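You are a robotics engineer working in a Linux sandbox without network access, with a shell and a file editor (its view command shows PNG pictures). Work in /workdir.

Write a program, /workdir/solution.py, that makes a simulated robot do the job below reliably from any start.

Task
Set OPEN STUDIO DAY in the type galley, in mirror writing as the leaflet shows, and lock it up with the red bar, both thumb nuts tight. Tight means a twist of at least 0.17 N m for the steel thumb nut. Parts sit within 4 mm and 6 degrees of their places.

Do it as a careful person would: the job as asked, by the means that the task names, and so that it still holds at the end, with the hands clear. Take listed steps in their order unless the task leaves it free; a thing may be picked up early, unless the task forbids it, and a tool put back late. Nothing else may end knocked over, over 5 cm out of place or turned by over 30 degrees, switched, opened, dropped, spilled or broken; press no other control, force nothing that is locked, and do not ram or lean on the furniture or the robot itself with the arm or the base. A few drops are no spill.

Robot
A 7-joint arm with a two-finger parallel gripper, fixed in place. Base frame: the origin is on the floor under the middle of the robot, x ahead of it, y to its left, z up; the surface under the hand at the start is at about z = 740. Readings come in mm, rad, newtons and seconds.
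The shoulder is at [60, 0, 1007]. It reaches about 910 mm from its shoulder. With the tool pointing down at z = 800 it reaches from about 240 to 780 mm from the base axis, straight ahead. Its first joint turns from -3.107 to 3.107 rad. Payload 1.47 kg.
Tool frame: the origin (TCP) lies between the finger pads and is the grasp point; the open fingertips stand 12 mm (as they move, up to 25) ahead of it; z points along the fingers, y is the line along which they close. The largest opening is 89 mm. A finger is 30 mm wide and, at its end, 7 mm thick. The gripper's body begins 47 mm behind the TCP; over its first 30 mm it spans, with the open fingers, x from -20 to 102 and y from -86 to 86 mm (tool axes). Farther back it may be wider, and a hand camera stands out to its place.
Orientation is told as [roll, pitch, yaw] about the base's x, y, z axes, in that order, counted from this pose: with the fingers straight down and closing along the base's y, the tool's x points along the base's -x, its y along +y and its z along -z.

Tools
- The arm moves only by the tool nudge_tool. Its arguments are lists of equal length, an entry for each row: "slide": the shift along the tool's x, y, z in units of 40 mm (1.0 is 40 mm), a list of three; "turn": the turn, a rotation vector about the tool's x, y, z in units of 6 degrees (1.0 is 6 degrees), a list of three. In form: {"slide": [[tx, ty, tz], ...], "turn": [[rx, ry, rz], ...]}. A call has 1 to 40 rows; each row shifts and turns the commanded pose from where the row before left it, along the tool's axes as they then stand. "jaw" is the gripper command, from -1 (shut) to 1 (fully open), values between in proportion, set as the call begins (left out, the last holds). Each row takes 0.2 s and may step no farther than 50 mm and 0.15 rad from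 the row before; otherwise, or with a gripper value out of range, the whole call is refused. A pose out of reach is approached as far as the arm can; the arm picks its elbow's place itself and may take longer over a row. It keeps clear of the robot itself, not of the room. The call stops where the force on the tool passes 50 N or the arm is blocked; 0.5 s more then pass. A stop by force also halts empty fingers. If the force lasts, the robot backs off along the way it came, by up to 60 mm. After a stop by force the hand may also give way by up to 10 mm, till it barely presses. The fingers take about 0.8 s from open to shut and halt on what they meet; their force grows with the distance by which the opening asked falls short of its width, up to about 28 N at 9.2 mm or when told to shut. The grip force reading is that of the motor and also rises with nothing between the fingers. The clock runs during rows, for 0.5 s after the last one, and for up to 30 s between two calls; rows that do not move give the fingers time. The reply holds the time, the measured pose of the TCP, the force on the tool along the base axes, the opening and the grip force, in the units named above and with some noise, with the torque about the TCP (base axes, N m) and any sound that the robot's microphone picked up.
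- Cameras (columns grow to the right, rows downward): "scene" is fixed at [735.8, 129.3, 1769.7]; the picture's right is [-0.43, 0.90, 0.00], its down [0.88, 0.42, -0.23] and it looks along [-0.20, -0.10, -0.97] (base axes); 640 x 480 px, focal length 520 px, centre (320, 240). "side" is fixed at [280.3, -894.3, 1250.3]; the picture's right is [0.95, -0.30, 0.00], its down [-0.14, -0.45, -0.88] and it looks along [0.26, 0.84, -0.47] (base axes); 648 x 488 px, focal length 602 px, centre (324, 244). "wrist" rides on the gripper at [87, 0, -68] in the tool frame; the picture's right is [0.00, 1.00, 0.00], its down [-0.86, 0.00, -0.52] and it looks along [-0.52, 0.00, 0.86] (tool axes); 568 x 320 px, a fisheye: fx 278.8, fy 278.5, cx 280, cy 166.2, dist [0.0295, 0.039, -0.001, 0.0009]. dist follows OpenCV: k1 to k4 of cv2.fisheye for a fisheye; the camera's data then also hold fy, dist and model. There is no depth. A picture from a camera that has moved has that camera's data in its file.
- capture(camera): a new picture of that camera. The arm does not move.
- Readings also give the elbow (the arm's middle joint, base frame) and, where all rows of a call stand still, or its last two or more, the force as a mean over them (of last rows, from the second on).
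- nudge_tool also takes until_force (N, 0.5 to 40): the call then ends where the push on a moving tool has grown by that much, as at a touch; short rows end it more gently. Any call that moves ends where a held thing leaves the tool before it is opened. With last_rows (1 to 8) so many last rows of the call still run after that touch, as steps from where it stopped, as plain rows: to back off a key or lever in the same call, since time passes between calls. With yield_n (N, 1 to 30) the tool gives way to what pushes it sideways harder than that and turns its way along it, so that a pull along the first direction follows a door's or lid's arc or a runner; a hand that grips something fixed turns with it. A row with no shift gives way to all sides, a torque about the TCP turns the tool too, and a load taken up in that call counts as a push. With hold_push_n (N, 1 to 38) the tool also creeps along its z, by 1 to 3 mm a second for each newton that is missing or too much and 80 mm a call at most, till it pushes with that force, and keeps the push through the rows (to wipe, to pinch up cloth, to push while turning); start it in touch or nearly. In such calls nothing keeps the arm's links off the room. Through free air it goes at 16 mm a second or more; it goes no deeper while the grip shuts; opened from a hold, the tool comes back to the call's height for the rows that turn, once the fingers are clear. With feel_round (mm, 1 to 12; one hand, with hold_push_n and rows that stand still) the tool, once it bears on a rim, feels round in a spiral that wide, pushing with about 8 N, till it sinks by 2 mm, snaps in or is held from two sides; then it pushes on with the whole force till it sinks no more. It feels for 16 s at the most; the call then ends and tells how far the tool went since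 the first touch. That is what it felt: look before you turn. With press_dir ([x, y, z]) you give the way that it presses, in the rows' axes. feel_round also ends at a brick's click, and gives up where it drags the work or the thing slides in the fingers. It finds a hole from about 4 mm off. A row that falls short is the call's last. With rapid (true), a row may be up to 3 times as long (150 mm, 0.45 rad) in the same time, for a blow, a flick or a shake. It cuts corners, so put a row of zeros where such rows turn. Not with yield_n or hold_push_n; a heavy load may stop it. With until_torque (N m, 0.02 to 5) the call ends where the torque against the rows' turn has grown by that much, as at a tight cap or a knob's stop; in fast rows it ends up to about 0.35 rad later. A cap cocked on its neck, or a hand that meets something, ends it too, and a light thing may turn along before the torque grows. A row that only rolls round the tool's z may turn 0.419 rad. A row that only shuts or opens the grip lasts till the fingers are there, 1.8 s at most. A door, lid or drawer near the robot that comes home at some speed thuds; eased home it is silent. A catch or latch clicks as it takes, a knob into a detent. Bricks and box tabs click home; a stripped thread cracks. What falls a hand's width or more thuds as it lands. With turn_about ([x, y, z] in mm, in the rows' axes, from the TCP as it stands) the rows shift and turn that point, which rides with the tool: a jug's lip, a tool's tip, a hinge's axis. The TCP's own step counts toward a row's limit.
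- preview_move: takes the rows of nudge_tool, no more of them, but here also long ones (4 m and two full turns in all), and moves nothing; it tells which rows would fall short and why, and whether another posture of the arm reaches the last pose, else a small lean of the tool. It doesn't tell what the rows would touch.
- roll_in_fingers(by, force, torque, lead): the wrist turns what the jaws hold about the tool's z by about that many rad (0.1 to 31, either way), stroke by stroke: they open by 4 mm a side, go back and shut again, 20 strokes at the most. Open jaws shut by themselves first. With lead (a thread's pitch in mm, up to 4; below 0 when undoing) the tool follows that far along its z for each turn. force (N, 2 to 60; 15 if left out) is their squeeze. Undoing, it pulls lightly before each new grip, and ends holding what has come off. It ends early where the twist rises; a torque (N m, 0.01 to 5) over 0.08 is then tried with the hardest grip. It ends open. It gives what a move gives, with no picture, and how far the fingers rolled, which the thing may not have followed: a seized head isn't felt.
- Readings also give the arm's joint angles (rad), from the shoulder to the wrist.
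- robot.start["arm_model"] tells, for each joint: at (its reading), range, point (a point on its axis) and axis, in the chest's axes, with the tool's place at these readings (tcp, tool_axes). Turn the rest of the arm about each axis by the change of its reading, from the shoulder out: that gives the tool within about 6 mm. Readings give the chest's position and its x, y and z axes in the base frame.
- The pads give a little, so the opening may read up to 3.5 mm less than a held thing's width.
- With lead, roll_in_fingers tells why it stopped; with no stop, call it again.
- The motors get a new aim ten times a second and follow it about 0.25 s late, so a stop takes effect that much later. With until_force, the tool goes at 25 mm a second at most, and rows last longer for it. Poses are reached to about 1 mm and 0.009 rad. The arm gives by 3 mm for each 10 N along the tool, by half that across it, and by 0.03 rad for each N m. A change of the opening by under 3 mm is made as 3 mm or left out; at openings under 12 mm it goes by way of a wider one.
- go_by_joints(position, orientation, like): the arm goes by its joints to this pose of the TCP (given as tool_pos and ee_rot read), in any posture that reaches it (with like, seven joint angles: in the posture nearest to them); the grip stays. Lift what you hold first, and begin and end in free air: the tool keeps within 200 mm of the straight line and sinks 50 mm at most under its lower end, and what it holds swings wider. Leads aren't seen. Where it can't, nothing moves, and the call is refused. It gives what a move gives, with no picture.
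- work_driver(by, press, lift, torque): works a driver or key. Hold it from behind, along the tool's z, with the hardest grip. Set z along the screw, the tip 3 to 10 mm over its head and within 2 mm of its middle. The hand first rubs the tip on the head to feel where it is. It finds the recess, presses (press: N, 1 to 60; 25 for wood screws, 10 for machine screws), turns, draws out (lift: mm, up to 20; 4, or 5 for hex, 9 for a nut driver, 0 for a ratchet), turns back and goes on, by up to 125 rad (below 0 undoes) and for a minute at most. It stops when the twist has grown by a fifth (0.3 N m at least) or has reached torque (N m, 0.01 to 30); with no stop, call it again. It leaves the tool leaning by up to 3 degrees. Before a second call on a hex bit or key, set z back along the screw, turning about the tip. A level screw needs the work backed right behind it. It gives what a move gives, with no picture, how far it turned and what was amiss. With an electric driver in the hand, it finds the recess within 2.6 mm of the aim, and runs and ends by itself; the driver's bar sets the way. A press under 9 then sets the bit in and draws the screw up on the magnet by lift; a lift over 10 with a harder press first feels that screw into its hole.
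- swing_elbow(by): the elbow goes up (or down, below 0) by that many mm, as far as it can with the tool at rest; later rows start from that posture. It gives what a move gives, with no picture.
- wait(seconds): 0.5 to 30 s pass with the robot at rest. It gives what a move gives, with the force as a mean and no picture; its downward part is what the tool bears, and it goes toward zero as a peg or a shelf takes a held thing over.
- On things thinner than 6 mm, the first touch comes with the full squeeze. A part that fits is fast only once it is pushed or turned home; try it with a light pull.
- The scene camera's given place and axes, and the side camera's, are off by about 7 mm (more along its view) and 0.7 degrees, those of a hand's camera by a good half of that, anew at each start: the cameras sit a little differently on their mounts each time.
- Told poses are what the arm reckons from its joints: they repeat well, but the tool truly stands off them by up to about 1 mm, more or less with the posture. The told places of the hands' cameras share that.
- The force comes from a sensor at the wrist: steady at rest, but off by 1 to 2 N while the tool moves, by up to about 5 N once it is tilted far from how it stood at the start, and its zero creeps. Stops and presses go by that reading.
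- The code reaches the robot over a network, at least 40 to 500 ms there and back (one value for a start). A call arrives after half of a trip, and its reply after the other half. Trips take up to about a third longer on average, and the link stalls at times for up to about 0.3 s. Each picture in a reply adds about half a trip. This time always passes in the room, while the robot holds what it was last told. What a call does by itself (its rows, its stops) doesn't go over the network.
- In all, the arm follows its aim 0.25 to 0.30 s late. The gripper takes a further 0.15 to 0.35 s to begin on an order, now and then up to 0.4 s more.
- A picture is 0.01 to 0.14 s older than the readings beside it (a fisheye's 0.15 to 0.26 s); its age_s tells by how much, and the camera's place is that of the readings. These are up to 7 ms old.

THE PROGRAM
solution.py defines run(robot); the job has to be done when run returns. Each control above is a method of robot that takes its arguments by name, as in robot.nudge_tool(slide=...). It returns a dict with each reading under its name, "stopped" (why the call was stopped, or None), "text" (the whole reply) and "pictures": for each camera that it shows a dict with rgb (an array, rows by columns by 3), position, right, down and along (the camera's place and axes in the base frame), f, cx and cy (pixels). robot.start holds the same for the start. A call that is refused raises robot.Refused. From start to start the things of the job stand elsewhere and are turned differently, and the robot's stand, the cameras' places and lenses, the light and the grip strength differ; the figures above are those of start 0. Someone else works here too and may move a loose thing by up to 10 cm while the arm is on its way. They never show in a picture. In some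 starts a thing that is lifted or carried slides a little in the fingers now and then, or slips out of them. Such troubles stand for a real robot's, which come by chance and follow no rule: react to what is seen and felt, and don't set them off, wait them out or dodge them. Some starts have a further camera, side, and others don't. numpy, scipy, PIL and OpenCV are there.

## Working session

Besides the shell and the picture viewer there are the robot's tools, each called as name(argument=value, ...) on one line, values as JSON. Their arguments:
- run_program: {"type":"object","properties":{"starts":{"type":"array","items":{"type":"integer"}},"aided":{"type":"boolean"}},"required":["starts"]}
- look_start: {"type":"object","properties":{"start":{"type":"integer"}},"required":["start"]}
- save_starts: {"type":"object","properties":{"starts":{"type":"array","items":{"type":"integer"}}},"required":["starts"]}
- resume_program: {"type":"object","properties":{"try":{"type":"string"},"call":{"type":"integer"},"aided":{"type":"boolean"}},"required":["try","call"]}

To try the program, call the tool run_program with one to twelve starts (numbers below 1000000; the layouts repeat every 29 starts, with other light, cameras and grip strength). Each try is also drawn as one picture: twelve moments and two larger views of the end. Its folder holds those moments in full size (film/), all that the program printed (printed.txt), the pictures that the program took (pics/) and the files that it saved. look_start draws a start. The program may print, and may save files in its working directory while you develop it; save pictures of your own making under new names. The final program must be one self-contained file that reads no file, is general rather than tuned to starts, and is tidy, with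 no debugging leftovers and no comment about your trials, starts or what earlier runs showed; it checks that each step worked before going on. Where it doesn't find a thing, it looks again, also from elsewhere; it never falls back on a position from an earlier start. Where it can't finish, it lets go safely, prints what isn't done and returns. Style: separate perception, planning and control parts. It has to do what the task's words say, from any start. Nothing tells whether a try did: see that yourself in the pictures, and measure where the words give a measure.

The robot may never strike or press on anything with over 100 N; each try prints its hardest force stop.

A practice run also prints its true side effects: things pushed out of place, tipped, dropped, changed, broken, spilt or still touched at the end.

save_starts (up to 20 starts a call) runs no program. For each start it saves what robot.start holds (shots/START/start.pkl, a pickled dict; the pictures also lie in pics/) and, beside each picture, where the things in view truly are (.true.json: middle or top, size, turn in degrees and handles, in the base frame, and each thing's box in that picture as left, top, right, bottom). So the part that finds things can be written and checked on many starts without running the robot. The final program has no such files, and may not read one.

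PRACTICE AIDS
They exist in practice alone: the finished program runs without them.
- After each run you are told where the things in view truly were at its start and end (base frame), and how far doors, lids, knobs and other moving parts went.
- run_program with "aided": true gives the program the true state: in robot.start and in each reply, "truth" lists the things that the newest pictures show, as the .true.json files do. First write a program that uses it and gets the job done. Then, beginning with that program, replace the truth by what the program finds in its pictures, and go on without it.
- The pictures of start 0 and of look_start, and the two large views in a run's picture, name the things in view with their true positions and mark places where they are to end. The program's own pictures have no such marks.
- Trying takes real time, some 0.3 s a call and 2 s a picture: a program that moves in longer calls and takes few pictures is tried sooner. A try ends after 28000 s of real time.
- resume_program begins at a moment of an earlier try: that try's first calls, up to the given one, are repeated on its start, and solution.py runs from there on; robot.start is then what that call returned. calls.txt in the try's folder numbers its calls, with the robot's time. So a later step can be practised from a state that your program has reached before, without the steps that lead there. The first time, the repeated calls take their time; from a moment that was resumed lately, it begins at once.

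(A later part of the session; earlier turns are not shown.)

```bash
cd /workdir && wc -l src/*.py && cat src/00_head.py src/10_geometry.py src/25_things.py
```

```text
    27 src/00_head.py
    96 src/10_geometry.py
   182 src/20_solids.py
   175 src/25_things.py
   153 src/30_views.py
   153 src/32_fitting.py
   139 src/34_search.py
   418 src/36_bench.py
    78 src/40_kinematics.py
    56 src/42_clearance.py
    65 src/44_grips.py
   306 src/46_planner.py
   118 src/50_arm.py
   169 src/52_scout.py
   297 src/54_hand.py
   146 src/56_job.py
  2578 total
"""Set OPEN STUDIO DAY in the type galley and lock it up with the red bar.

Lengths are in mm, angles in rad, forces in N, all in the robot's base frame
unless a name says otherwise.
"""

import collections
import contextlib
import functools
import itertools
import math
from dataclasses import dataclass, field

import cv2
import numpy as np
from scipy.optimize import linear_sum_assignment
from scipy.spatial.transform import Rotation


class Setback(Exception):
    """A step did not go as meant. The job looks again, round the place if one is given, and retries."""

    def __init__(self, why, place=None):
        super().__init__(why)
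        self.place = place


# =============================================================================
# Geometry
# =============================================================================

X, Y, Z = np.eye(3)
POINTING_DOWN = np.diag([-1.0, 1.0, -1.0])
QUARTER_TURNS = np.rint(Rotation.create_group("O").as_matrix())


def unit(v):
    v = np.asarray(v, float)
    return v / np.maximum(np.linalg.norm(v, axis=-1, keepdims=True), 1e-12)


def dot(a, b):
    return np.einsum("...i,...i->...", a, b)


def length(v):
    return float(np.linalg.norm(v))


def wrap(angle):
    return (angle + math.pi) % math.tau - math.pi


def rotation(vector):
    return cv2.Rodrigues(np.asarray(vector, float))[0]


def rotation_vector(matrix):
    return Rotation.from_matrix(matrix).as_rotvec()


def rotation_between(a, b):
    """The shortest rotation that takes direction a to direction b."""
    axis = np.cross(a, b)
    if length(axis) < 1e-9 and np.dot(a, b) < 0:
        return rotation(unit(np.cross(a, X if abs(a[0]) < 0.9 else Y)) * math.pi)
    return rotation(unit(axis) * math.atan2(length(axis), np.dot(a, b)))


def angle_between(a, b):
    return math.acos(np.clip(np.dot(unit(a), unit(b)), -1, 1))


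def bearing(v):
    return math.atan2(v[1], v[0])


def heading(angle):
    return np.array([math.cos(angle), math.sin(angle), 0.0])


class Pose:
    """A rigid placement: axes R (as columns) and origin p."""

    def __init__(self, R=None, p=(0, 0, 0)):
        self.R = np.eye(3) if R is None else np.array(R, float)
        self.p = np.array(p, float)

    def __matmul__(self, other):
        return Pose(self.R @ other.R, self.R @ other.p + self.p)

    def __call__(self, points):
        return np.asarray(points, float) @ self.R.T + self.p

    def inverse(self):
        return Pose(self.R.T, -self.R.T @ self.p)

    def local(self, points):
        return (np.asarray(points, float) - self.p) @ self.R

    def shifted(self, by):
        return Pose(self.R, self.p + by)

    def turned(self, vector, about=None):
        about = self.p if about is None else about
        turn = rotation(vector)
        return Pose(turn @ self.R, about + turn @ (self.p - about))

    def distance(self, other):
        """Separation from another pose, as (mm, rad)."""
        return length(self.p - other.p), length(rotation_vector(self.R.T @ other.R))


def tool_axes(yaw, lean=(0, 0, 0)):
    """Tool axes turned by yaw from the rest pose, then leant by a level rotation vector."""
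    return rotation(lean) @ rotation(Z * yaw) @ POINTING_DOWN


def yaw_and_lean(axes):
    lean = rotation_between(-Z, axes[:, 2])
    return bearing((lean.T @ axes @ POINTING_DOWN)[:, 0]), rotation_vector(lean)


# =============================================================================
# The things of the job
# =============================================================================

LETTER_LENGTH, LETTER_HEIGHT, RELIEF_DEPTH = 40.0, 23.0, 3.0
LETTER_WIDTHS = {"O": 31.9, "P": 26.6, "E": 24.1, "N": 33.0, "S": 28.0, "T": 25.7, "U": 29.0,
                 "D": 30.0, "I": 14.0, "A": 33.9, "Y": 30.7}

# The mirrored faces as outlines of corners (x, y), or (x, y, radius) where they are rounded.
GLYPHS = {
    "O": [[(13.8, -17.8, 10.4), (13.8, 17.8, 10.4), (-13.8, 17.8, 10.4), (-13.8, -17.8, 10.4)],
          [(7.5, 11.4, 4), (7.5, -11.4, 4), (-7.5, -11.4, 4), (-7.5, 11.4, 4)]],
    "P": [[(11.3, -17.8), (11.3, 17.8), (-11.3, 17.8, 10.4), (-11.3, -5, 10.4), (5, -5), (5, -17.8)],
          [(5, 11.4), (5, 1.3), (-5, 1.3, 4), (-5, 11.4, 4)]],
    "E": [[(10, -17.8), (10, 17.8), (-10, 17.8), (-10, 11.4), (3.7, 11.4), (3.7, 3.2), (-6.3, 3.2),
           (-6.3, -3.2), (3.7, -3.2), (3.7, -11.4), (-10, -11.4), (-10, -17.8)]],
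    "N": [[(14.3, -17.8), (14.3, 17.8), (7, 17.8), (-7.8, -6.2), (-7.8, 17.8), (-14.3, 17.8),
           (-14.3, -17.8), (-7, -17.8), (7.8, 6.2), (7.8, -17.8)]],
    "S": [[(11.9, -7.6), (5.6, -7.6), (5.6, -11.4, 3.7), (-5.6, -11.4, 4), (-5.6, -3.2, 4),
           (11.9, -3.2, 10.4), (11.9, 17.8, 10.4), (-11.9, 17.8, 10.1), (-11.9, 7.6), (-5.6, 7.6),
           (-5.6, 11.4, 3.7), (5.6, 11.4, 4), (5.6, 3.2, 4), (-11.9, 3.2, 10.4),
           (-11.9, -17.8, 10.4), (11.9, -17.8, 10.1)]],
    "T": [[(3.2, -17.8), (3.2, 11.4), (10.7, 11.4), (10.7, 17.8), (-10.7, 17.8), (-10.7, 11.4),
           (-3.2, 11.4), (-3.2, -17.8)]],
    "U": [[(12.5, -17.8, 10.4), (12.5, 17.8), (6.2, 17.8), (6.2, -11.4, 4), (-6.2, -11.4, 4),
           (-6.2, 17.8), (-12.5, 17.8), (-12.5, -17.8, 10.4)]],
    "D": [[(12.9, -17.8), (12.9, 17.8), (-12.9, 17.8, 10.4), (-12.9, -17.8, 10.4)],
          [(6.6, 11.4), (6.6, -11.4), (-6.6, -11.4, 4), (-6.6, 11.4, 4)]],
    "I": [[(3.7, -17.8), (3.7, 17.8), (-3.7, 17.8), (-3.7, -17.8)]],
    "A": [[(14.8, -17.8), (4.3, 17.8), (-4.3, 17.8), (-14.8, -17.8), (-8.5, -17.8), (-6.4, -10.7),
           (6.4, -10.7), (8.5, -17.8)], [(0, 10), (4.7, -5.2), (-4.7, -5.2)]],
    "Y": [[(3.2, -17.8), (3.2, -2.9), (13.2, 17.8), (6.2, 17.8), (0, 4.2), (-6.2, 17.8),
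           (-13.2, 17.8), (-3.2, -2.9), (-3.2, -17.8)]],
}

# The galley's frame lies on its bed: x to the right wall, y to the head wall.
BED_THICKNESS, WALL_HEIGHT, INNER_HALF_WIDTH, HEAD_WALL = 6.0, 12.0, 80.5, 83.0
STUD_X, STUD_Y, STUD_HEIGHT = 95.0, -74.0, 20.0
NUT_RADIUS, NUT_HEIGHT, NUT_HEAD = 12.4, 19.6, 10.8
NOMINAL_TABLE, MAT_THICKNESS = 740.0, 9.0
LEAFLET_LEAN = math.radians(60)


def outline(corners):
    points = []
    for i, (x, y, *radius) in enumerate(corners):
        if not radius:
            points.append((x, y))
            continue
        back, on = (unit(np.subtract(corners[j % len(corners)][:2], (x, y))) for j in (i - 1, i + 1))
        points += [(x, y) + radius[0] * (back * (1 - math.sin(turn)) + on * (1 - math.cos(turn)))
                   for turn in np.linspace(0, math.pi / 2, 7)]
    return np.array(points, float)


def letter(name):
    half = np.array([LETTER_WIDTHS[name], LETTER_LENGTH, LETTER_HEIGHT]) / 2
    face = Relief([outline(line) for line in GLYPHS[name]], half[2] - RELIEF_DEPTH, half[2])
    return Shape(name, [Block(-half, half - RELIEF_DEPTH * Z, WOOD), face])


def block(name, size, material, spacing=4.0, bores=()):
    return Shape(name, [Block(np.divide(size, -2), np.divide(size, 2), material), *bores], spacing)


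def thumb_nut():
    top = NUT_HEIGHT / 2
    solids = [Drum(0, 0, NUT_RADIUS, top - NUT_HEAD, top, STEEL), Drum(0, 0, 7.4, -top, top - NUT_HEAD, STEEL)]
    return Shape("nut", [*solids, Bore(0, 3.0, NUT_HEIGHT)], 2.5)


def type_galley():
    solids = [Block([-92.2, HEAD_WALL, 0], [92.2, 94.4, WALL_HEIGHT], BRASS),
              Block([-110, -94.1, -BED_THICKNESS], [110, 94.1, -0.6])]
    for side in (1, -1):
        solids += [Block([side * INNER_HALF_WIDTH, -62, 0], [side * 92.2, HEAD_WALL, WALL_HEIGHT], BRASS),
                   Drum(side * STUD_X, STUD_Y, 2.3, 0, STUD_HEIGHT)]
    return Shape("galley", solids, spacing=6.0)


def leaflet():
    """The card with its two rows of five pictures; its frame lies on the middle of its foot."""
    solids = [Block([-210, 0, -1], [210, 297, 0], PAPER)]
    solids += [Block([x - 30, y - 25, 0], [x + 30, y + 25, 0.1], PRINT)
               for x in np.linspace(-161, 161, 5) for y in (65, 195)]
    return Shape("leaflet", solids, spacing=10.0)


LETTERS = [letter(name) for name in GLYPHS]
NARROW_QUAD = block("narrow quad", (42.0, LETTER_LENGTH, 15.5), BROWN)
WIDE_QUAD = block("wide quad", (63.1, LETTER_LENGTH, 15.5), BROWN)
REGLET = block("reglet", (157.9, 12.5, 15.5), BROWN)
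BAR = block("red bar", (213.8, 20.0, 13.6), RED, 5.0, [Bore(x, 3.45, 13.6) for x in (STUD_X, -STUD_X)])
NUT, GALLEY, LEAFLET = thumb_nut(), type_galley(), leaflet()
BOARD = block("mat", (280.0, 304.0, MAT_THICKNESS), MAT, spacing=14.0)
SHAPES = {shape.name: shape for shape in (*LETTERS, NARROW_QUAD, WIDE_QUAD, REGLET, BAR, NUT)}

# The forme from the head down; each line runs from the right wall to the left one.
FORME = [[*"OPEN", "narrow quad"], ["reglet"], [*"STUDIO"], ["reglet"], [*"DAY", "wide quad"]]


@dataclass(eq=False)
class Slot:
    """Where a part is to end: its middle in the galley's frame, and the line that it belongs to."""
    shape: Shape
    place: np.ndarray
    line: int
    ends_line: bool = True


def slots():
    """All places, in the order of the leaflet."""
    back = HEAD_WALL
    for line, names in enumerate(FORME):
        shapes = [SHAPES[name] for name in names]
        right = sum(shape.size[0] for shape in shapes) / 2
        for shape in shapes:
            yield Slot(shape, [right, back, 0] + shape.size * [-0.5, -0.5, 0.5], line, shape is shapes[-1])
            right -= shape.size[0]
        back -= shapes[0].size[1]
    yield Slot(BAR, np.array([0, STUD_Y, BAR.high[2]]), len(FORME))
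    for x in (STUD_X, -STUD_X):
        yield Slot(NUT, np.array([x, STUD_Y, BAR.size[2] + NUT.high[2]]), len(FORME) + 1)


SLOTS = list(slots())
STOCK = [slot.shape.name for slot in SLOTS]


def symmetries(shape):
    """The half turns that leave a part looking the same, the null turn first."""
    turns = [np.eye(3), np.diag([-1.0, -1, 1]), np.diag([1.0, -1, -1]), np.diag([-1.0, 1, -1])]
    if shape in LETTERS:
        return turns[:2] if shape.name in "OSNI" else turns[:1]
    return turns[:2] if shape is NUT else turns


FULL_OPENING, FINGER_HALF_WIDTH = 89.0, 15.5


def fingertip(opening):
    """How far the fingertips stand ahead of the TCP; the fingers swing on 55 mm links."""
    return math.sqrt(55 ** 2 - (opening / 2 - 8.5) ** 2) - 29.7


def finger_blocks(opening, profile, spread=0.0):
    """Mirrored blocks from rows of half width, reach outward, and front and back behind the tip."""
    tip, inner = fingertip(opening), opening / 2
    return [Block([-across, side * inner, tip - back], [across, side * (inner + spread + out), tip - front], DARK)
            for across, out, front, back in profile for side in (1, -1)]


def fingers(opening):
    """The fingers as the hand's camera sees them."""
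    profile = [(16.3, 6.8, 3.5, 38), (14, 4, 1, 38), (8.1, 13.8, 12.3, 50), (19, 16, 42, 100), (19, 32, 54, 100)]
    return Shape("fingers", finger_blocks(opening, profile))


def finger_marks(opening):
    """The fingertips' outer edges, by which the camera is tied to the tool."""
    marks = Shape("finger marks", finger_blocks(opening, [(16.3, 6.8, 3.5, 38)]), spacing=1.2)
    x, y, z = marks.edges["point"].T
    outer = (x > 16) & (np.abs(y) > opening / 2 + 2.5) & (z > fingertip(opening) - 22)
    marks.edges = marks.edges[outer & (marks.edges["margin"] == 0)]
    return marks


def hand(opening=0.0, spread=0.0):
    """The room that the hand takes while each finger moves between an opening and `spread` farther out."""
    profile = [(15.5, 7.2, 0, 20), (15.5, 14.2, 7, 46), (22, 28, 42, 80), (22, 46, 52, 80)]
    housing = [Block([-23, -48, -80], [43, 48, -44]), Block([-45, -58, -230], [45, 58, -74]),
               Block([-68, -28, -138], [-35, 28, -77]), Block([40, -25, -98], [107, 25, -44])]
    return Shape("hand", finger_blocks(opening, profile, spread) + housing)
```

```bash
cd /workdir && cat src/42_clearance.py src/44_grips.py src/46_planner.py
```

```text
# =============================================================================
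# Planning: clearance
# =============================================================================

AMPLE = 12.0


def boxes(bodies):
    """The axes, centres and half sizes of all the bodies' solids."""
    solids = [(body.pose, solid) for body in bodies for solid in body.shape.solids]
    return (np.array([pose.R for pose, _ in solids]),
            np.array([pose((solid.low + solid.high) / 2) for pose, solid in solids]),
            np.array([(solid.high - solid.low) / 2 for _, solid in solids]))


def box_gaps(axes, offset, half, other_half):
    """The widest gap along any separating axis; axes and offset give each other box in its partner's frame."""
    own, other = np.broadcast_to(np.eye(3), axes.shape), axes.transpose(0, 2, 1)
    ways = np.hstack([own, other, unit(np.cross(own[:, :, None], other[:, None])).reshape(-1, 9, 3)])
    gaps = (np.abs(ways @ offset[..., None]) - np.abs(ways) @ half[..., None]
            - np.abs(ways @ axes) @ other_half[..., None])
    return gaps.max((1, 2))


def clearance(rig, poses, obstacles):
    """For each pose, the least gap between the obstacles and the bodies that ride on it."""
    least = np.full(len(poses), AMPLE)
    if not obstacles or not poses:
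        return least
    (R, centre, half), (fixed_R, fixed_centre, fixed_half) = boxes(rig), boxes(obstacles)
    turns, places = np.array([pose.R for pose in poses]), np.array([pose.p for pose in poses])
    R, centre = turns[:, None] @ R, centre @ turns.transpose(0, 2, 1) + places[:, None]
    extent, fixed_extent = dot(np.abs(R), half[:, None]), dot(np.abs(fixed_R), fixed_half[:, None])
    near = np.abs(centre[:, :, None] - fixed_centre) < extent[:, :, None] + fixed_extent + AMPLE
    n, m, k = np.nonzero(near.all(-1))
    inward = R[n, m].transpose(0, 2, 1)
    offset = dot(inward, (fixed_centre[k] - centre[n, m])[:, None])
    np.minimum.at(least, n, box_gaps(inward @ fixed_R[k], offset, half[m], fixed_half[k]))
    return least


def lowest(rig, pose):
    """The height of the lowest point of the bodies that ride on a pose."""
    R, centre, half = boxes(rig)
    return np.min(pose(centre)[:, 2] - dot(np.abs(pose.R[2] @ R), half))


def bare_hand(opening=0.0, spread=0.0):
    return [Body(hand(opening, spread), Pose())]


def moving_hand(widest):
    """The room that the hand takes at any opening up to the widest."""
    return bare_hand(17, max(0, widest - 17) / 2)


# =============================================================================
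# Planning: grips
# =============================================================================

STEEPEST_PITCH, STEEPEST_ROLL = math.radians(62), math.radians(38)


@dataclass(eq=False)
class Grip:
    """A way to hold a part: the tool's pose in the part's frame."""
    hold: Pose
    width: float
    cost: float = 0.0


def spin_choices(shape):
    """The turns that make no odds to a part."""
    return spins(12) if shape is NUT else symmetries(shape)


def grip_axes(part):
    """Tool axes, in the part's frame, that close on two opposite faces and come from above."""
    up = part.pose.R[2]
    if part.shape is NUT:
        closings = spins(12, first=bearing(up) + math.pi / 2) @ X
    else:
        closings = [side * way for way, size in zip(np.eye(3), part.shape.size) for side in (1, -1) if size < 70]
    for closing in closings:
        if abs(closing @ up) < math.sin(STEEPEST_ROLL):
            square = Z if abs(closing[2]) < 0.5 else X
            for pitch in np.arange(36) * math.tau / 36:
                approach = rotation(closing * pitch) @ square
                if -approach @ up > math.cos(STEEPEST_PITCH):
                    yield np.array([np.cross(closing, approach), closing, approach]).T


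def grips_along(shape, axes):
    """The grips with these tool axes in which the pads cover enough of the part, the firmest first."""
    body, closing = shape.solids[0], axes[:, 1]
    if shape is NUT:
        width, area, asides = 2 * NUT_RADIUS, 20 * NUT_HEAD, [0]
        marks = np.outer(spaced(body.low[2], body.high[2], 0.3), Z)
    else:
        width = shape.size @ np.abs(closing)
        area = np.prod(body.high - body.low) / ((body.high - body.low) @ np.abs(closing))
        asides = np.arange(-44, 45, 4) if shape.radius > 60 else np.arange(-12, 13, 1.5)
        grid = [[0] if abs(closing[i]) > 0.5 else spaced(body.low[i], body.high[i], 0.75) for i in range(3)]
        marks = np.stack(np.meshgrid(*grid), -1).reshape(-1, 3)
    across, _, deep = (marks @ axes).T
    grips = []
    for aside in asides:
        between = deep[np.abs(across - aside) < 15]
        for tip in (between.min() + np.arange(6.5, 23, 1.5) if len(between) else []):
            covered = area * np.sum(between < tip) / len(marks)
            if covered > 90 and tip < between.max() + 6:
                hold = Pose(axes, axes @ [aside, 0, tip - fingertip(width)])
                grips.append(Grip(hold, width, 120 / min(covered, 330) + abs(aside) / 30))
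    return sorted(grips, key=lambda grip: grip.cost)


def tightness(gap):
    """The cost of passing something this closely."""
    return np.where(gap > 0.9, 1.2 / np.maximum(gap, 0.9) ** 1.5, np.inf)


# =============================================================================
# Planning: what to do next, and the ways there
# =============================================================================

TAKING_SPREAD, RELEASE_SPREAD, OVERTRAVEL = 3.5, 2.5, 2.5
SIDE_GAP, LETTER_SETBACK, SPACING_SETBACK, BAR_DROP, NUT_GRIP_DEPTH = 3.0, 14.0, 20.0, 10.0, 8.3
TABLE_TOP = Shape("table", [Block([-2000, -2000, -100], [2000, 2000, 0])])
LEAFLET_ROOM = Shape("leaflet", [Block([-220, -5, -70], [220, 310, 5])])


@dataclass(eq=False)
class Transfer:
    """Take a part with a grip and set it down at a pose."""
    part: Part
    grip: Grip
    goal: Pose
    cost: float


@dataclass(eq=False)
class Stroke:
    """Push something by leading the fingers, at an opening, through some poses."""
    poses: list
    opening: float
    cost: float


def cheapest(plans):
    return min((plan for plan in plans if np.isfinite(plan.cost)), key=lambda plan: plan.cost, default=None)


class Planner:
    def __init__(self, bench, kinematics, camera):
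        self.bench, self.kinematics, self.camera = bench, kinematics, camera

    def obstacles(self, without=()):
        bench = self.bench
        bodies = [Body(TABLE_TOP, Pose(None, Z * bench.table)), *bench.mats, *bench.parts, bench.galley,
                  bench.leaflet and Body(LEAFLET_ROOM, bench.leaflet.pose)]
        return [body for body in bodies if body and body not in without]

    def ease(self, rig, poses, without=()):
        """The cost of each pose for the arm and for the room that it leaves."""
        return self.kinematics.strain(poses) + tightness(clearance(rig, poses, self.obstacles(without)))

    # ---- ways through the air

    def flying_height(self, without=()):
        tops = [part.corners[:, 2].max() for part in self.bench.parts if part not in without]
        return max([self.bench.table + 36, *tops]) + 12

    def route(self, start, goal, rig, without=()):
        """Waypoints that rise over everything, pass the leaflet and stay within reach."""
        obstacles, height = self.obstacles(without), self.flying_height(without)
        frame = self.bench.frame
        for extra, detour in itertools.product((0, 30, 80, 160), (False, True)):
            ends = [pose.shifted(Z * max(0, height + extra - lowest(rig, pose))) for pose in (start, goal)]
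            vias = [Pose(tool_axes(yaw_and_lean(end.R)[0]), np.r_[frame([-40, 0.8 * frame.local(end.p)[1], 0])[:2], end.p[2]])
                    for end in ends if detour]
            points = [ends[0], *vias, ends[1]]
            poses = [pose for a, b in itertools.pairwise(points) for pose in self.kinematics.path(a, b, 25)]
            least = min(6, *clearance(rig, ends, obstacles)) - 0.5
            if clearance(rig, poses, obstacles).min() > least and np.isfinite(self.kinematics.strain(poses[::2])).all():
                break
        else:
            raise Setback("found no free way")
        return [point for point, onward in itertools.pairwise([*points, goal])
                if max(point.distance(onward)) > 0.01 and max(point.distance(start)) > 0.01] + [goal]

    def viewpoints(self, target, distance, count=1, yaw=None, pitch=0.25):
        """Tool poses from which the hand's camera sees a place, each from another side."""
        outward = bearing(target - self.kinematics.shoulder)
        yaw = outward + math.pi if yaw is None else yaw
        sight = self.camera.mount.R @ [0, -math.sin(0.18), math.cos(0.18)]
        rig, poses, costs = moving_hand(FULL_OPENING), [], []
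        for turn, tip, lean in itertools.product((0, 0.3, -0.3, 0.7, -0.7, 1.2, -1.2, 1.8, -1.8, 2.5, -2.5),
                                                 (0, -0.25, 0.25, 0.5), (0, 0.35, 0.7)):
            R = tool_axes(yaw + turn, heading(outward - math.pi / 2) * lean) @ rotation(Y * (pitch + tip))
            pose = Pose(R, target - R @ (self.camera.mount.p + sight * distance))
            poses.append(pose.shifted(Z * max(0, self.flying_height() + 14 - lowest(rig, pose))))
            costs.append(0.4 * abs(turn) + 1.5 * (abs(tip) + lean))
        sides = unit([pose(self.camera.mount.p) - target for pose in poses])
        costs += self.kinematics.strain(poses) + np.where(sides[:, 2] > 0.5, 0, np.inf)
        costs[clearance(rig, poses, self.obstacles()) < AMPLE - 1] = np.inf
        chosen = []
        while len(chosen) < count and np.isfinite(costs.min()):
            chosen.append(poses[costs.argmin()])
            costs = costs + 4 * np.maximum(0, 0.75 - np.linalg.norm(sides - sides[costs.argmin()], axis=1))
        return chosen

    # ---- taking a part

    def takings(self, part, wanted=lambda axes: True, without=()):
        """For each set of tool axes, the grips that are free where the part lies, with their costs."""
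        choices = [axes for axes in grip_axes(part) if wanted(axes)]
        if not choices:
            return
        strains = self.kinematics.strain([part.pose @ Pose(axes, -25 * axes[:, 2]) for axes in choices])
        leans = [angle_between(part.pose.R @ axes[:, 2], -Z) for axes in choices]
        obstacles = self.obstacles([part, *without])
        for cost, axes in sorted(zip(strains + leans, choices), key=lambda choice: choice[0]):
            grips = grips_along(part.shape, axes) if np.isfinite(cost) else []
            if grips:
                poses = [part.pose @ grip.hold for grip in grips]
                costs = cost + tightness(clearance(bare_hand(grips[0].width, TAKING_SPREAD), poses, obstacles) - 0.6)
                free = [Grip(grip.hold, grip.width, grip.cost + more) for grip, more in zip(grips, costs) if np.isfinite(more)]
                if free:
                    yield sorted(free, key=lambda grip: grip.cost)

    def taking_spread(self, part, grip):
        """How far the fingers may stand off the part as they come down; None if they have no room."""
        for spread, least in ((9, 2.5), (6, 2), (4.5, 1.5), (TAKING_SPREAD, 0.5)):
            if clearance(bare_hand(grip.width, spread), [part.pose @ grip.hold], self.obstacles([part]))[0] > least:
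                return spread
        return None

    def burden(self, part):
        """A loose part that rests on this one, if there is any."""
        lifted = [part.pose.shifted(Z * rise) for rise in (6, 15, 25)]
        slim = [Body(block("core", part.shape.size - 3, PLAIN), Pose())]
        return next((other for other in self.bench.parts if other is not part and not other.slot
                     and not other.flat and other.pose.p[2] > part.pose.p[2]
                     and clearance(slim, lifted, [other]).min() <= 0), None)

    def neighbours(self, part):
        """The loose parts near a part, the nearest first."""
        rig = [Body(block("reach", part.shape.size + 50, PLAIN), Pose())]
        gaps = {other: clearance(rig, [part.pose], [other])[0] for other in self.bench.parts
                if other is not part and not other.slot}
        return sorted((other for other in gaps if gaps[other] < AMPLE), key=lambda other: length(other.pose.p - part.pose.p))

    # ---- setting it in the galley

    def landing(self, slot):
        """Where a part is set down, in the galley's frame, and the gap that this leaves on its right."""
        if slot.shape is NUT:
            return np.r_[slot.place[:2], STUD_HEIGHT + NUT.high[2]], 0.0
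        if slot.shape is BAR:
            return slot.place + Z * BAR_DROP, 0.0
        size, right, back = slot.shape.size, INNER_HALF_WIDTH, HEAD_WALL
        for part in self.bench.parts:
            if part.slot and part.slot.line <= slot.line:
                x, y, _ = self.bench.galley.pose.local(part.pose.p) - part.shape.size / 2
                right, back = (min(right, x), back) if part.slot.line == slot.line else (right, min(back, y))
        gap = min(SIDE_GAP, (right + INNER_HALF_WIDTH - size[0]) / 2)
        setback = LETTER_SETBACK if slot.shape in LETTERS else SPACING_SETBACK
        return [right - gap, back - setback, 0] + size * [-0.5, -0.5, 0.5], gap

    def setting_room(self, part, slot, turn, grips, height=0.0):
        """The hand's least clearance as it sets a part in its slot, turned so, with each of some like grips."""
        place, gap = self.landing(slot)
        ends = [place] if slot.ends_line else [place, place + X * gap]
        rig, obstacles = bare_hand(grips[0].width, RELEASE_SPREAD), self.obstacles([part])
        return np.min([clearance(rig, [self.bench.galley.pose @ Pose(turn, end + Z * height) @ grip.hold for grip in grips], obstacles)
                       for end in ends], 0)

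    def setting_costs(self, slot, turn, grips, part):
        costs = sum(tightness(self.setting_room(part, slot, turn, grips, height)) for height in (0, 3))
        if slot.shape is NUT:
            costs += [np.inf if NUT.high[2] - grip.hold([0, 0, fingertip(grip.width)])[2] > NUT_GRIP_DEPTH else 0 for grip in grips]
        if slot.shape is BAR:
            costs += [2.0 * (grip.hold.local(BAR.corners)[:, 0].max() > 84) for grip in grips]
        return costs + self.kinematics.strain([self.bench.galley.pose @ Pose(turn, self.landing(slot)[0]) @ grips[0].hold])

    def setting(self, part, slot):
        """The best way to take a part straight to its slot with the tool upright, or None."""
        def suits(turn, axes):
            return (turn @ axes)[2, 2] < -0.999 and (part.shape is NUT or abs((turn @ axes)[1, 1]) > 0.999)

        turns, plans = spin_choices(part.shape), []
        for grips in itertools.islice(self.takings(part, lambda axes: any(suits(turn, axes) for turn in turns)), 4):
            for turn in (turn for turn in turns if suits(turn, grips[0].hold.R)):
                costs = self.setting_costs(slot, turn, grips, part) + [grip.cost for grip in grips]
                goal = self.bench.galley.pose @ Pose(turn, self.landing(slot)[0])
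                grip = grips[costs.argmin()]
                plans.append(Transfer(part, grip, goal, costs.min() + self._swing(part.pose @ grip.hold, goal @ grip.hold)))
        return cheapest(plans)

    def _swing(self, start, goal):
        return 0.1 * abs(np.diff(self.kinematics.solve([start, goal])[0][:, 6])[0])

    # ---- laying it down elsewhere, the right way up

    def free_spots(self, part):
        """Level places within easy reach that lie far from all else, the best first."""
        bench = self.bench
        extent = bench.frame.local(np.vstack([mat.corners for mat in bench.mats]))
        grid = np.meshgrid(*(spaced(extent[:, i].min() + 30, extent[:, i].max() - 30, 16) for i in (0, 1)), [0])
        spots = bench.frame(np.stack(grid, -1).reshape(-1, 3))
        spots[:, 2] = bench.ground(spots)
        reach = np.linalg.norm((spots - self.kinematics.shoulder)[:, :2], axis=1)
        level = np.all(bench.ground(spots[:, None] + ring(12) * 38) == spots[:, 2:], 1)
        room = np.min([np.linalg.norm(np.maximum(np.abs(body.pose.local(spots + 8 * Z) - (body.shape.low + body.shape.high) / 2)
                                                 - body.shape.size / 2, 0), axis=1)
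                       for body in bench.things if body is not part], 0)
        worth = (np.minimum(room, 40 + 1.5 * part.shape.radius) - 0.04 * np.linalg.norm(spots - part.pose.p, axis=1)
                 - 0.3 * np.maximum(np.abs(reach - 470) - 90, 0))
        chosen = []
        for index in np.argsort(-worth):
            if level[index] and room[index] > 25 and all(length(spots[index] - spot) > 45 for spot in chosen):
                chosen.append(spots[index])
        return chosen[:7]

    def _lyings(self, shape, axes):
        """Ways to lay down a part that is held with these axes: its rotation, the face then up, and a cost."""
        closing, approach = axes[:, 1], axes[:, 2]
        square = Z if abs(closing[2]) < 0.5 else X
        for quarter in range(4):
            up = rotation(closing * quarter * math.pi / 2) @ square
            for short in (0, 0.13, 0.26) if shape.size @ np.abs(up) < 50 else ():
                held_up = rotation(unit(np.cross(up, -approach)) * short) @ up
                lean = angle_between(held_up, -approach)
                if lean < STEEPEST_PITCH and (short == 0 or lean > 0.3):
                    yield rotation_between(held_up, Z), up, lean + 3.5 * short

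    def laying(self, part, grips, spots, worst):
        """The best way to lay a part down with one of some grips of the same axes, or None."""
        shape, plans = part.shape, []
        rig, obstacles = bare_hand(grips[0].width, 5), self.obstacles([part])
        margin = [Body(block("margin", shape.size + 24, PLAIN), Pose())]
        things = [body for body in self.bench.things if body is not part]
        for R, up, cost in self._lyings(shape, grips[0].hold.R):
            if wrongness(shape, up) > worst:
                continue
            goals = [Pose(spin @ R, spot + Z * rest_height(shape, R)) for spot in spots for spin in spins(16)]
            ranks = np.repeat(np.arange(len(spots)), 16)
            level = [np.ptp(self.bench.ground(goal(margin[0].shape.corners))) == 0 and self._on_table(goal(shape.corners)) for goal in goals]
            ahead = [goal @ grips[0].hold for goal in goals]
            costs = (cost + 0.1 * ranks + self.kinematics.strain(ahead) + np.where(level, 0, np.inf)
                     + tightness(clearance(margin, goals, things)))
            for index in np.argsort(costs)[:24]:
                if np.isfinite(costs[index]):
                    each = tightness(clearance(rig, [goals[index] @ grip.hold for grip in grips], obstacles) - 0.6)
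                    each += [grip.cost for grip in grips]
                    if np.isfinite(each.min()):
                        plans.append(Transfer(part, grips[each.argmin()], goals[index], costs[index] + each.min()))
                        break
        return cheapest(plans)

    def _on_table(self, points):
        extent = self.bench.frame.local(np.vstack([mat.corners for mat in self.bench.mats]))[:, :2]
        points = self.bench.frame.local(points)[:, :2]
        return np.all((points > extent.min(0) + 10) & (points < extent.max(0) - 10))

    def relaying(self, part, righting):
        """The best way to move a part to a free place, with righting a quarter turn nearer to upright."""
        worst = wrongness(part.shape, upper_face(part.pose.R)) - righting
        spots, best = self.free_spots(part), None
        for grips in self.takings(part, lambda axes: any(wrongness(part.shape, up) <= worst for _, up, _ in self._lyings(part.shape, axes))):
            if best and best.cost < grips[0].cost + 0.3:
                break
            plan = self.laying(part, grips, spots, worst)
            if plan and (best is None or plan.cost < best.cost):
                best = plan
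        return best

    # ---- strokes with the shut fingers, and the turning of the nuts

    def stroke(self, tips, way, opening, pushed):
        """Strokes that lead the fingers' narrow sides through some points; these sides face `way`."""
        options, rig = [], bare_hand(opening)
        for half_turn in (0, math.pi):
            R = tool_axes(bearing(way) + half_turn)
            poses = [Pose(R, tip - way * FINGER_HALF_WIDTH + Z * fingertip(opening)) for tip in tips]
            options.append(Stroke(poses, opening, self.ease(rig, poses[:1])[0] + self.ease(rig, poses, pushed).max()))
        return [option for option in options if np.isfinite(option.cost)]

    def closing_stroke(self, part):
        """A stroke that pushes a set part, and what stands behind it, up to the head of the galley."""
        galley, size = self.bench.galley.pose, part.shape.size
        pushed = [other for other in self.bench.parts if other.slot]
        front = min(galley.local(other.corners)[:, 1].min() for other in pushed)
        x = galley.local(part.pose.p)[0]
        tips = galley([[x, front - 5, 6], [x, part.slot.place[1] - size[1] / 2 + OVERTRAVEL, 6]])
        return cheapest(self.stroke(tips, galley.R[:, 1], 70 if part.shape is REGLET else 0, pushed))

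    def tipping_stroke(self, part):
        """A stroke that rolls a long part from its side onto its foot."""
        size, up, strokes = part.shape.size, upper_face(part.pose.R), []
        high, broad = size @ np.abs(up), size @ np.abs(np.cross(up, X))
        things = [body for body in self.bench.things if body is not part]
        for way in (side * unit(np.cross(Z, part.pose.R[:, 0])) for side in (1, -1)):
            pivot, arm = part.pose.p + way * broad / 2 - Z * high / 2, Z * (high - 3) - way * broad
            room = Body(block("room", (size[0] + 10, broad + 2 * high + 10, 4), PLAIN), Pose())
            floor = Pose(rotation(Z * bearing(part.pose.R[:, 0])), pivot + way * (high - broad / 2) + Z * 3)
            if clearance([room], [floor], things)[0] > 0 and np.ptp(self.bench.ground(floor(room.shape.corners))) == 0:
                turns = np.linspace(0, math.atan2(broad, high) + 0.4, 14)
                tips = [pivot + arm - 4 * way, *(pivot + rotation(np.cross(Z, way) * turn) @ arm for turn in turns)]
                strokes += self.stroke(tips, way, 40, [part])
        return cheapest(strokes)

    def free_arc(self, slot):
        """The yaw at which to begin each screwing stroke on a stud, and the stroke's angle."""
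        top = self.bench.galley.pose(slot.place) + Z * (NUT.high[2] + fingertip(2 * NUT_RADIUS))
        yaws = bearing(top - self.kinematics.shoulder) + math.pi - np.linspace(-2.7, 2.7, 37)
        poses = [Pose(tool_axes(yaw), top) for yaw in yaws]
        free = np.isfinite(self.kinematics.strain(poses))
        free &= clearance(bare_hand(2 * NUT_RADIUS, 7), poses, [Body(LEAFLET_ROOM, self.bench.leaflet.pose)]) > 8
        arcs = [(last - first, -abs(first + last - 36), first) for first in range(37)
                for last in range(first + 4, min(first + 21, 37)) if free[first:last + 1].all()]
        if not arcs:
            raise Setback("there is no room to turn the nut")
        steps, _, first = max(arcs)
        return yaws[first], steps * (yaws[0] - yaws[1])
```

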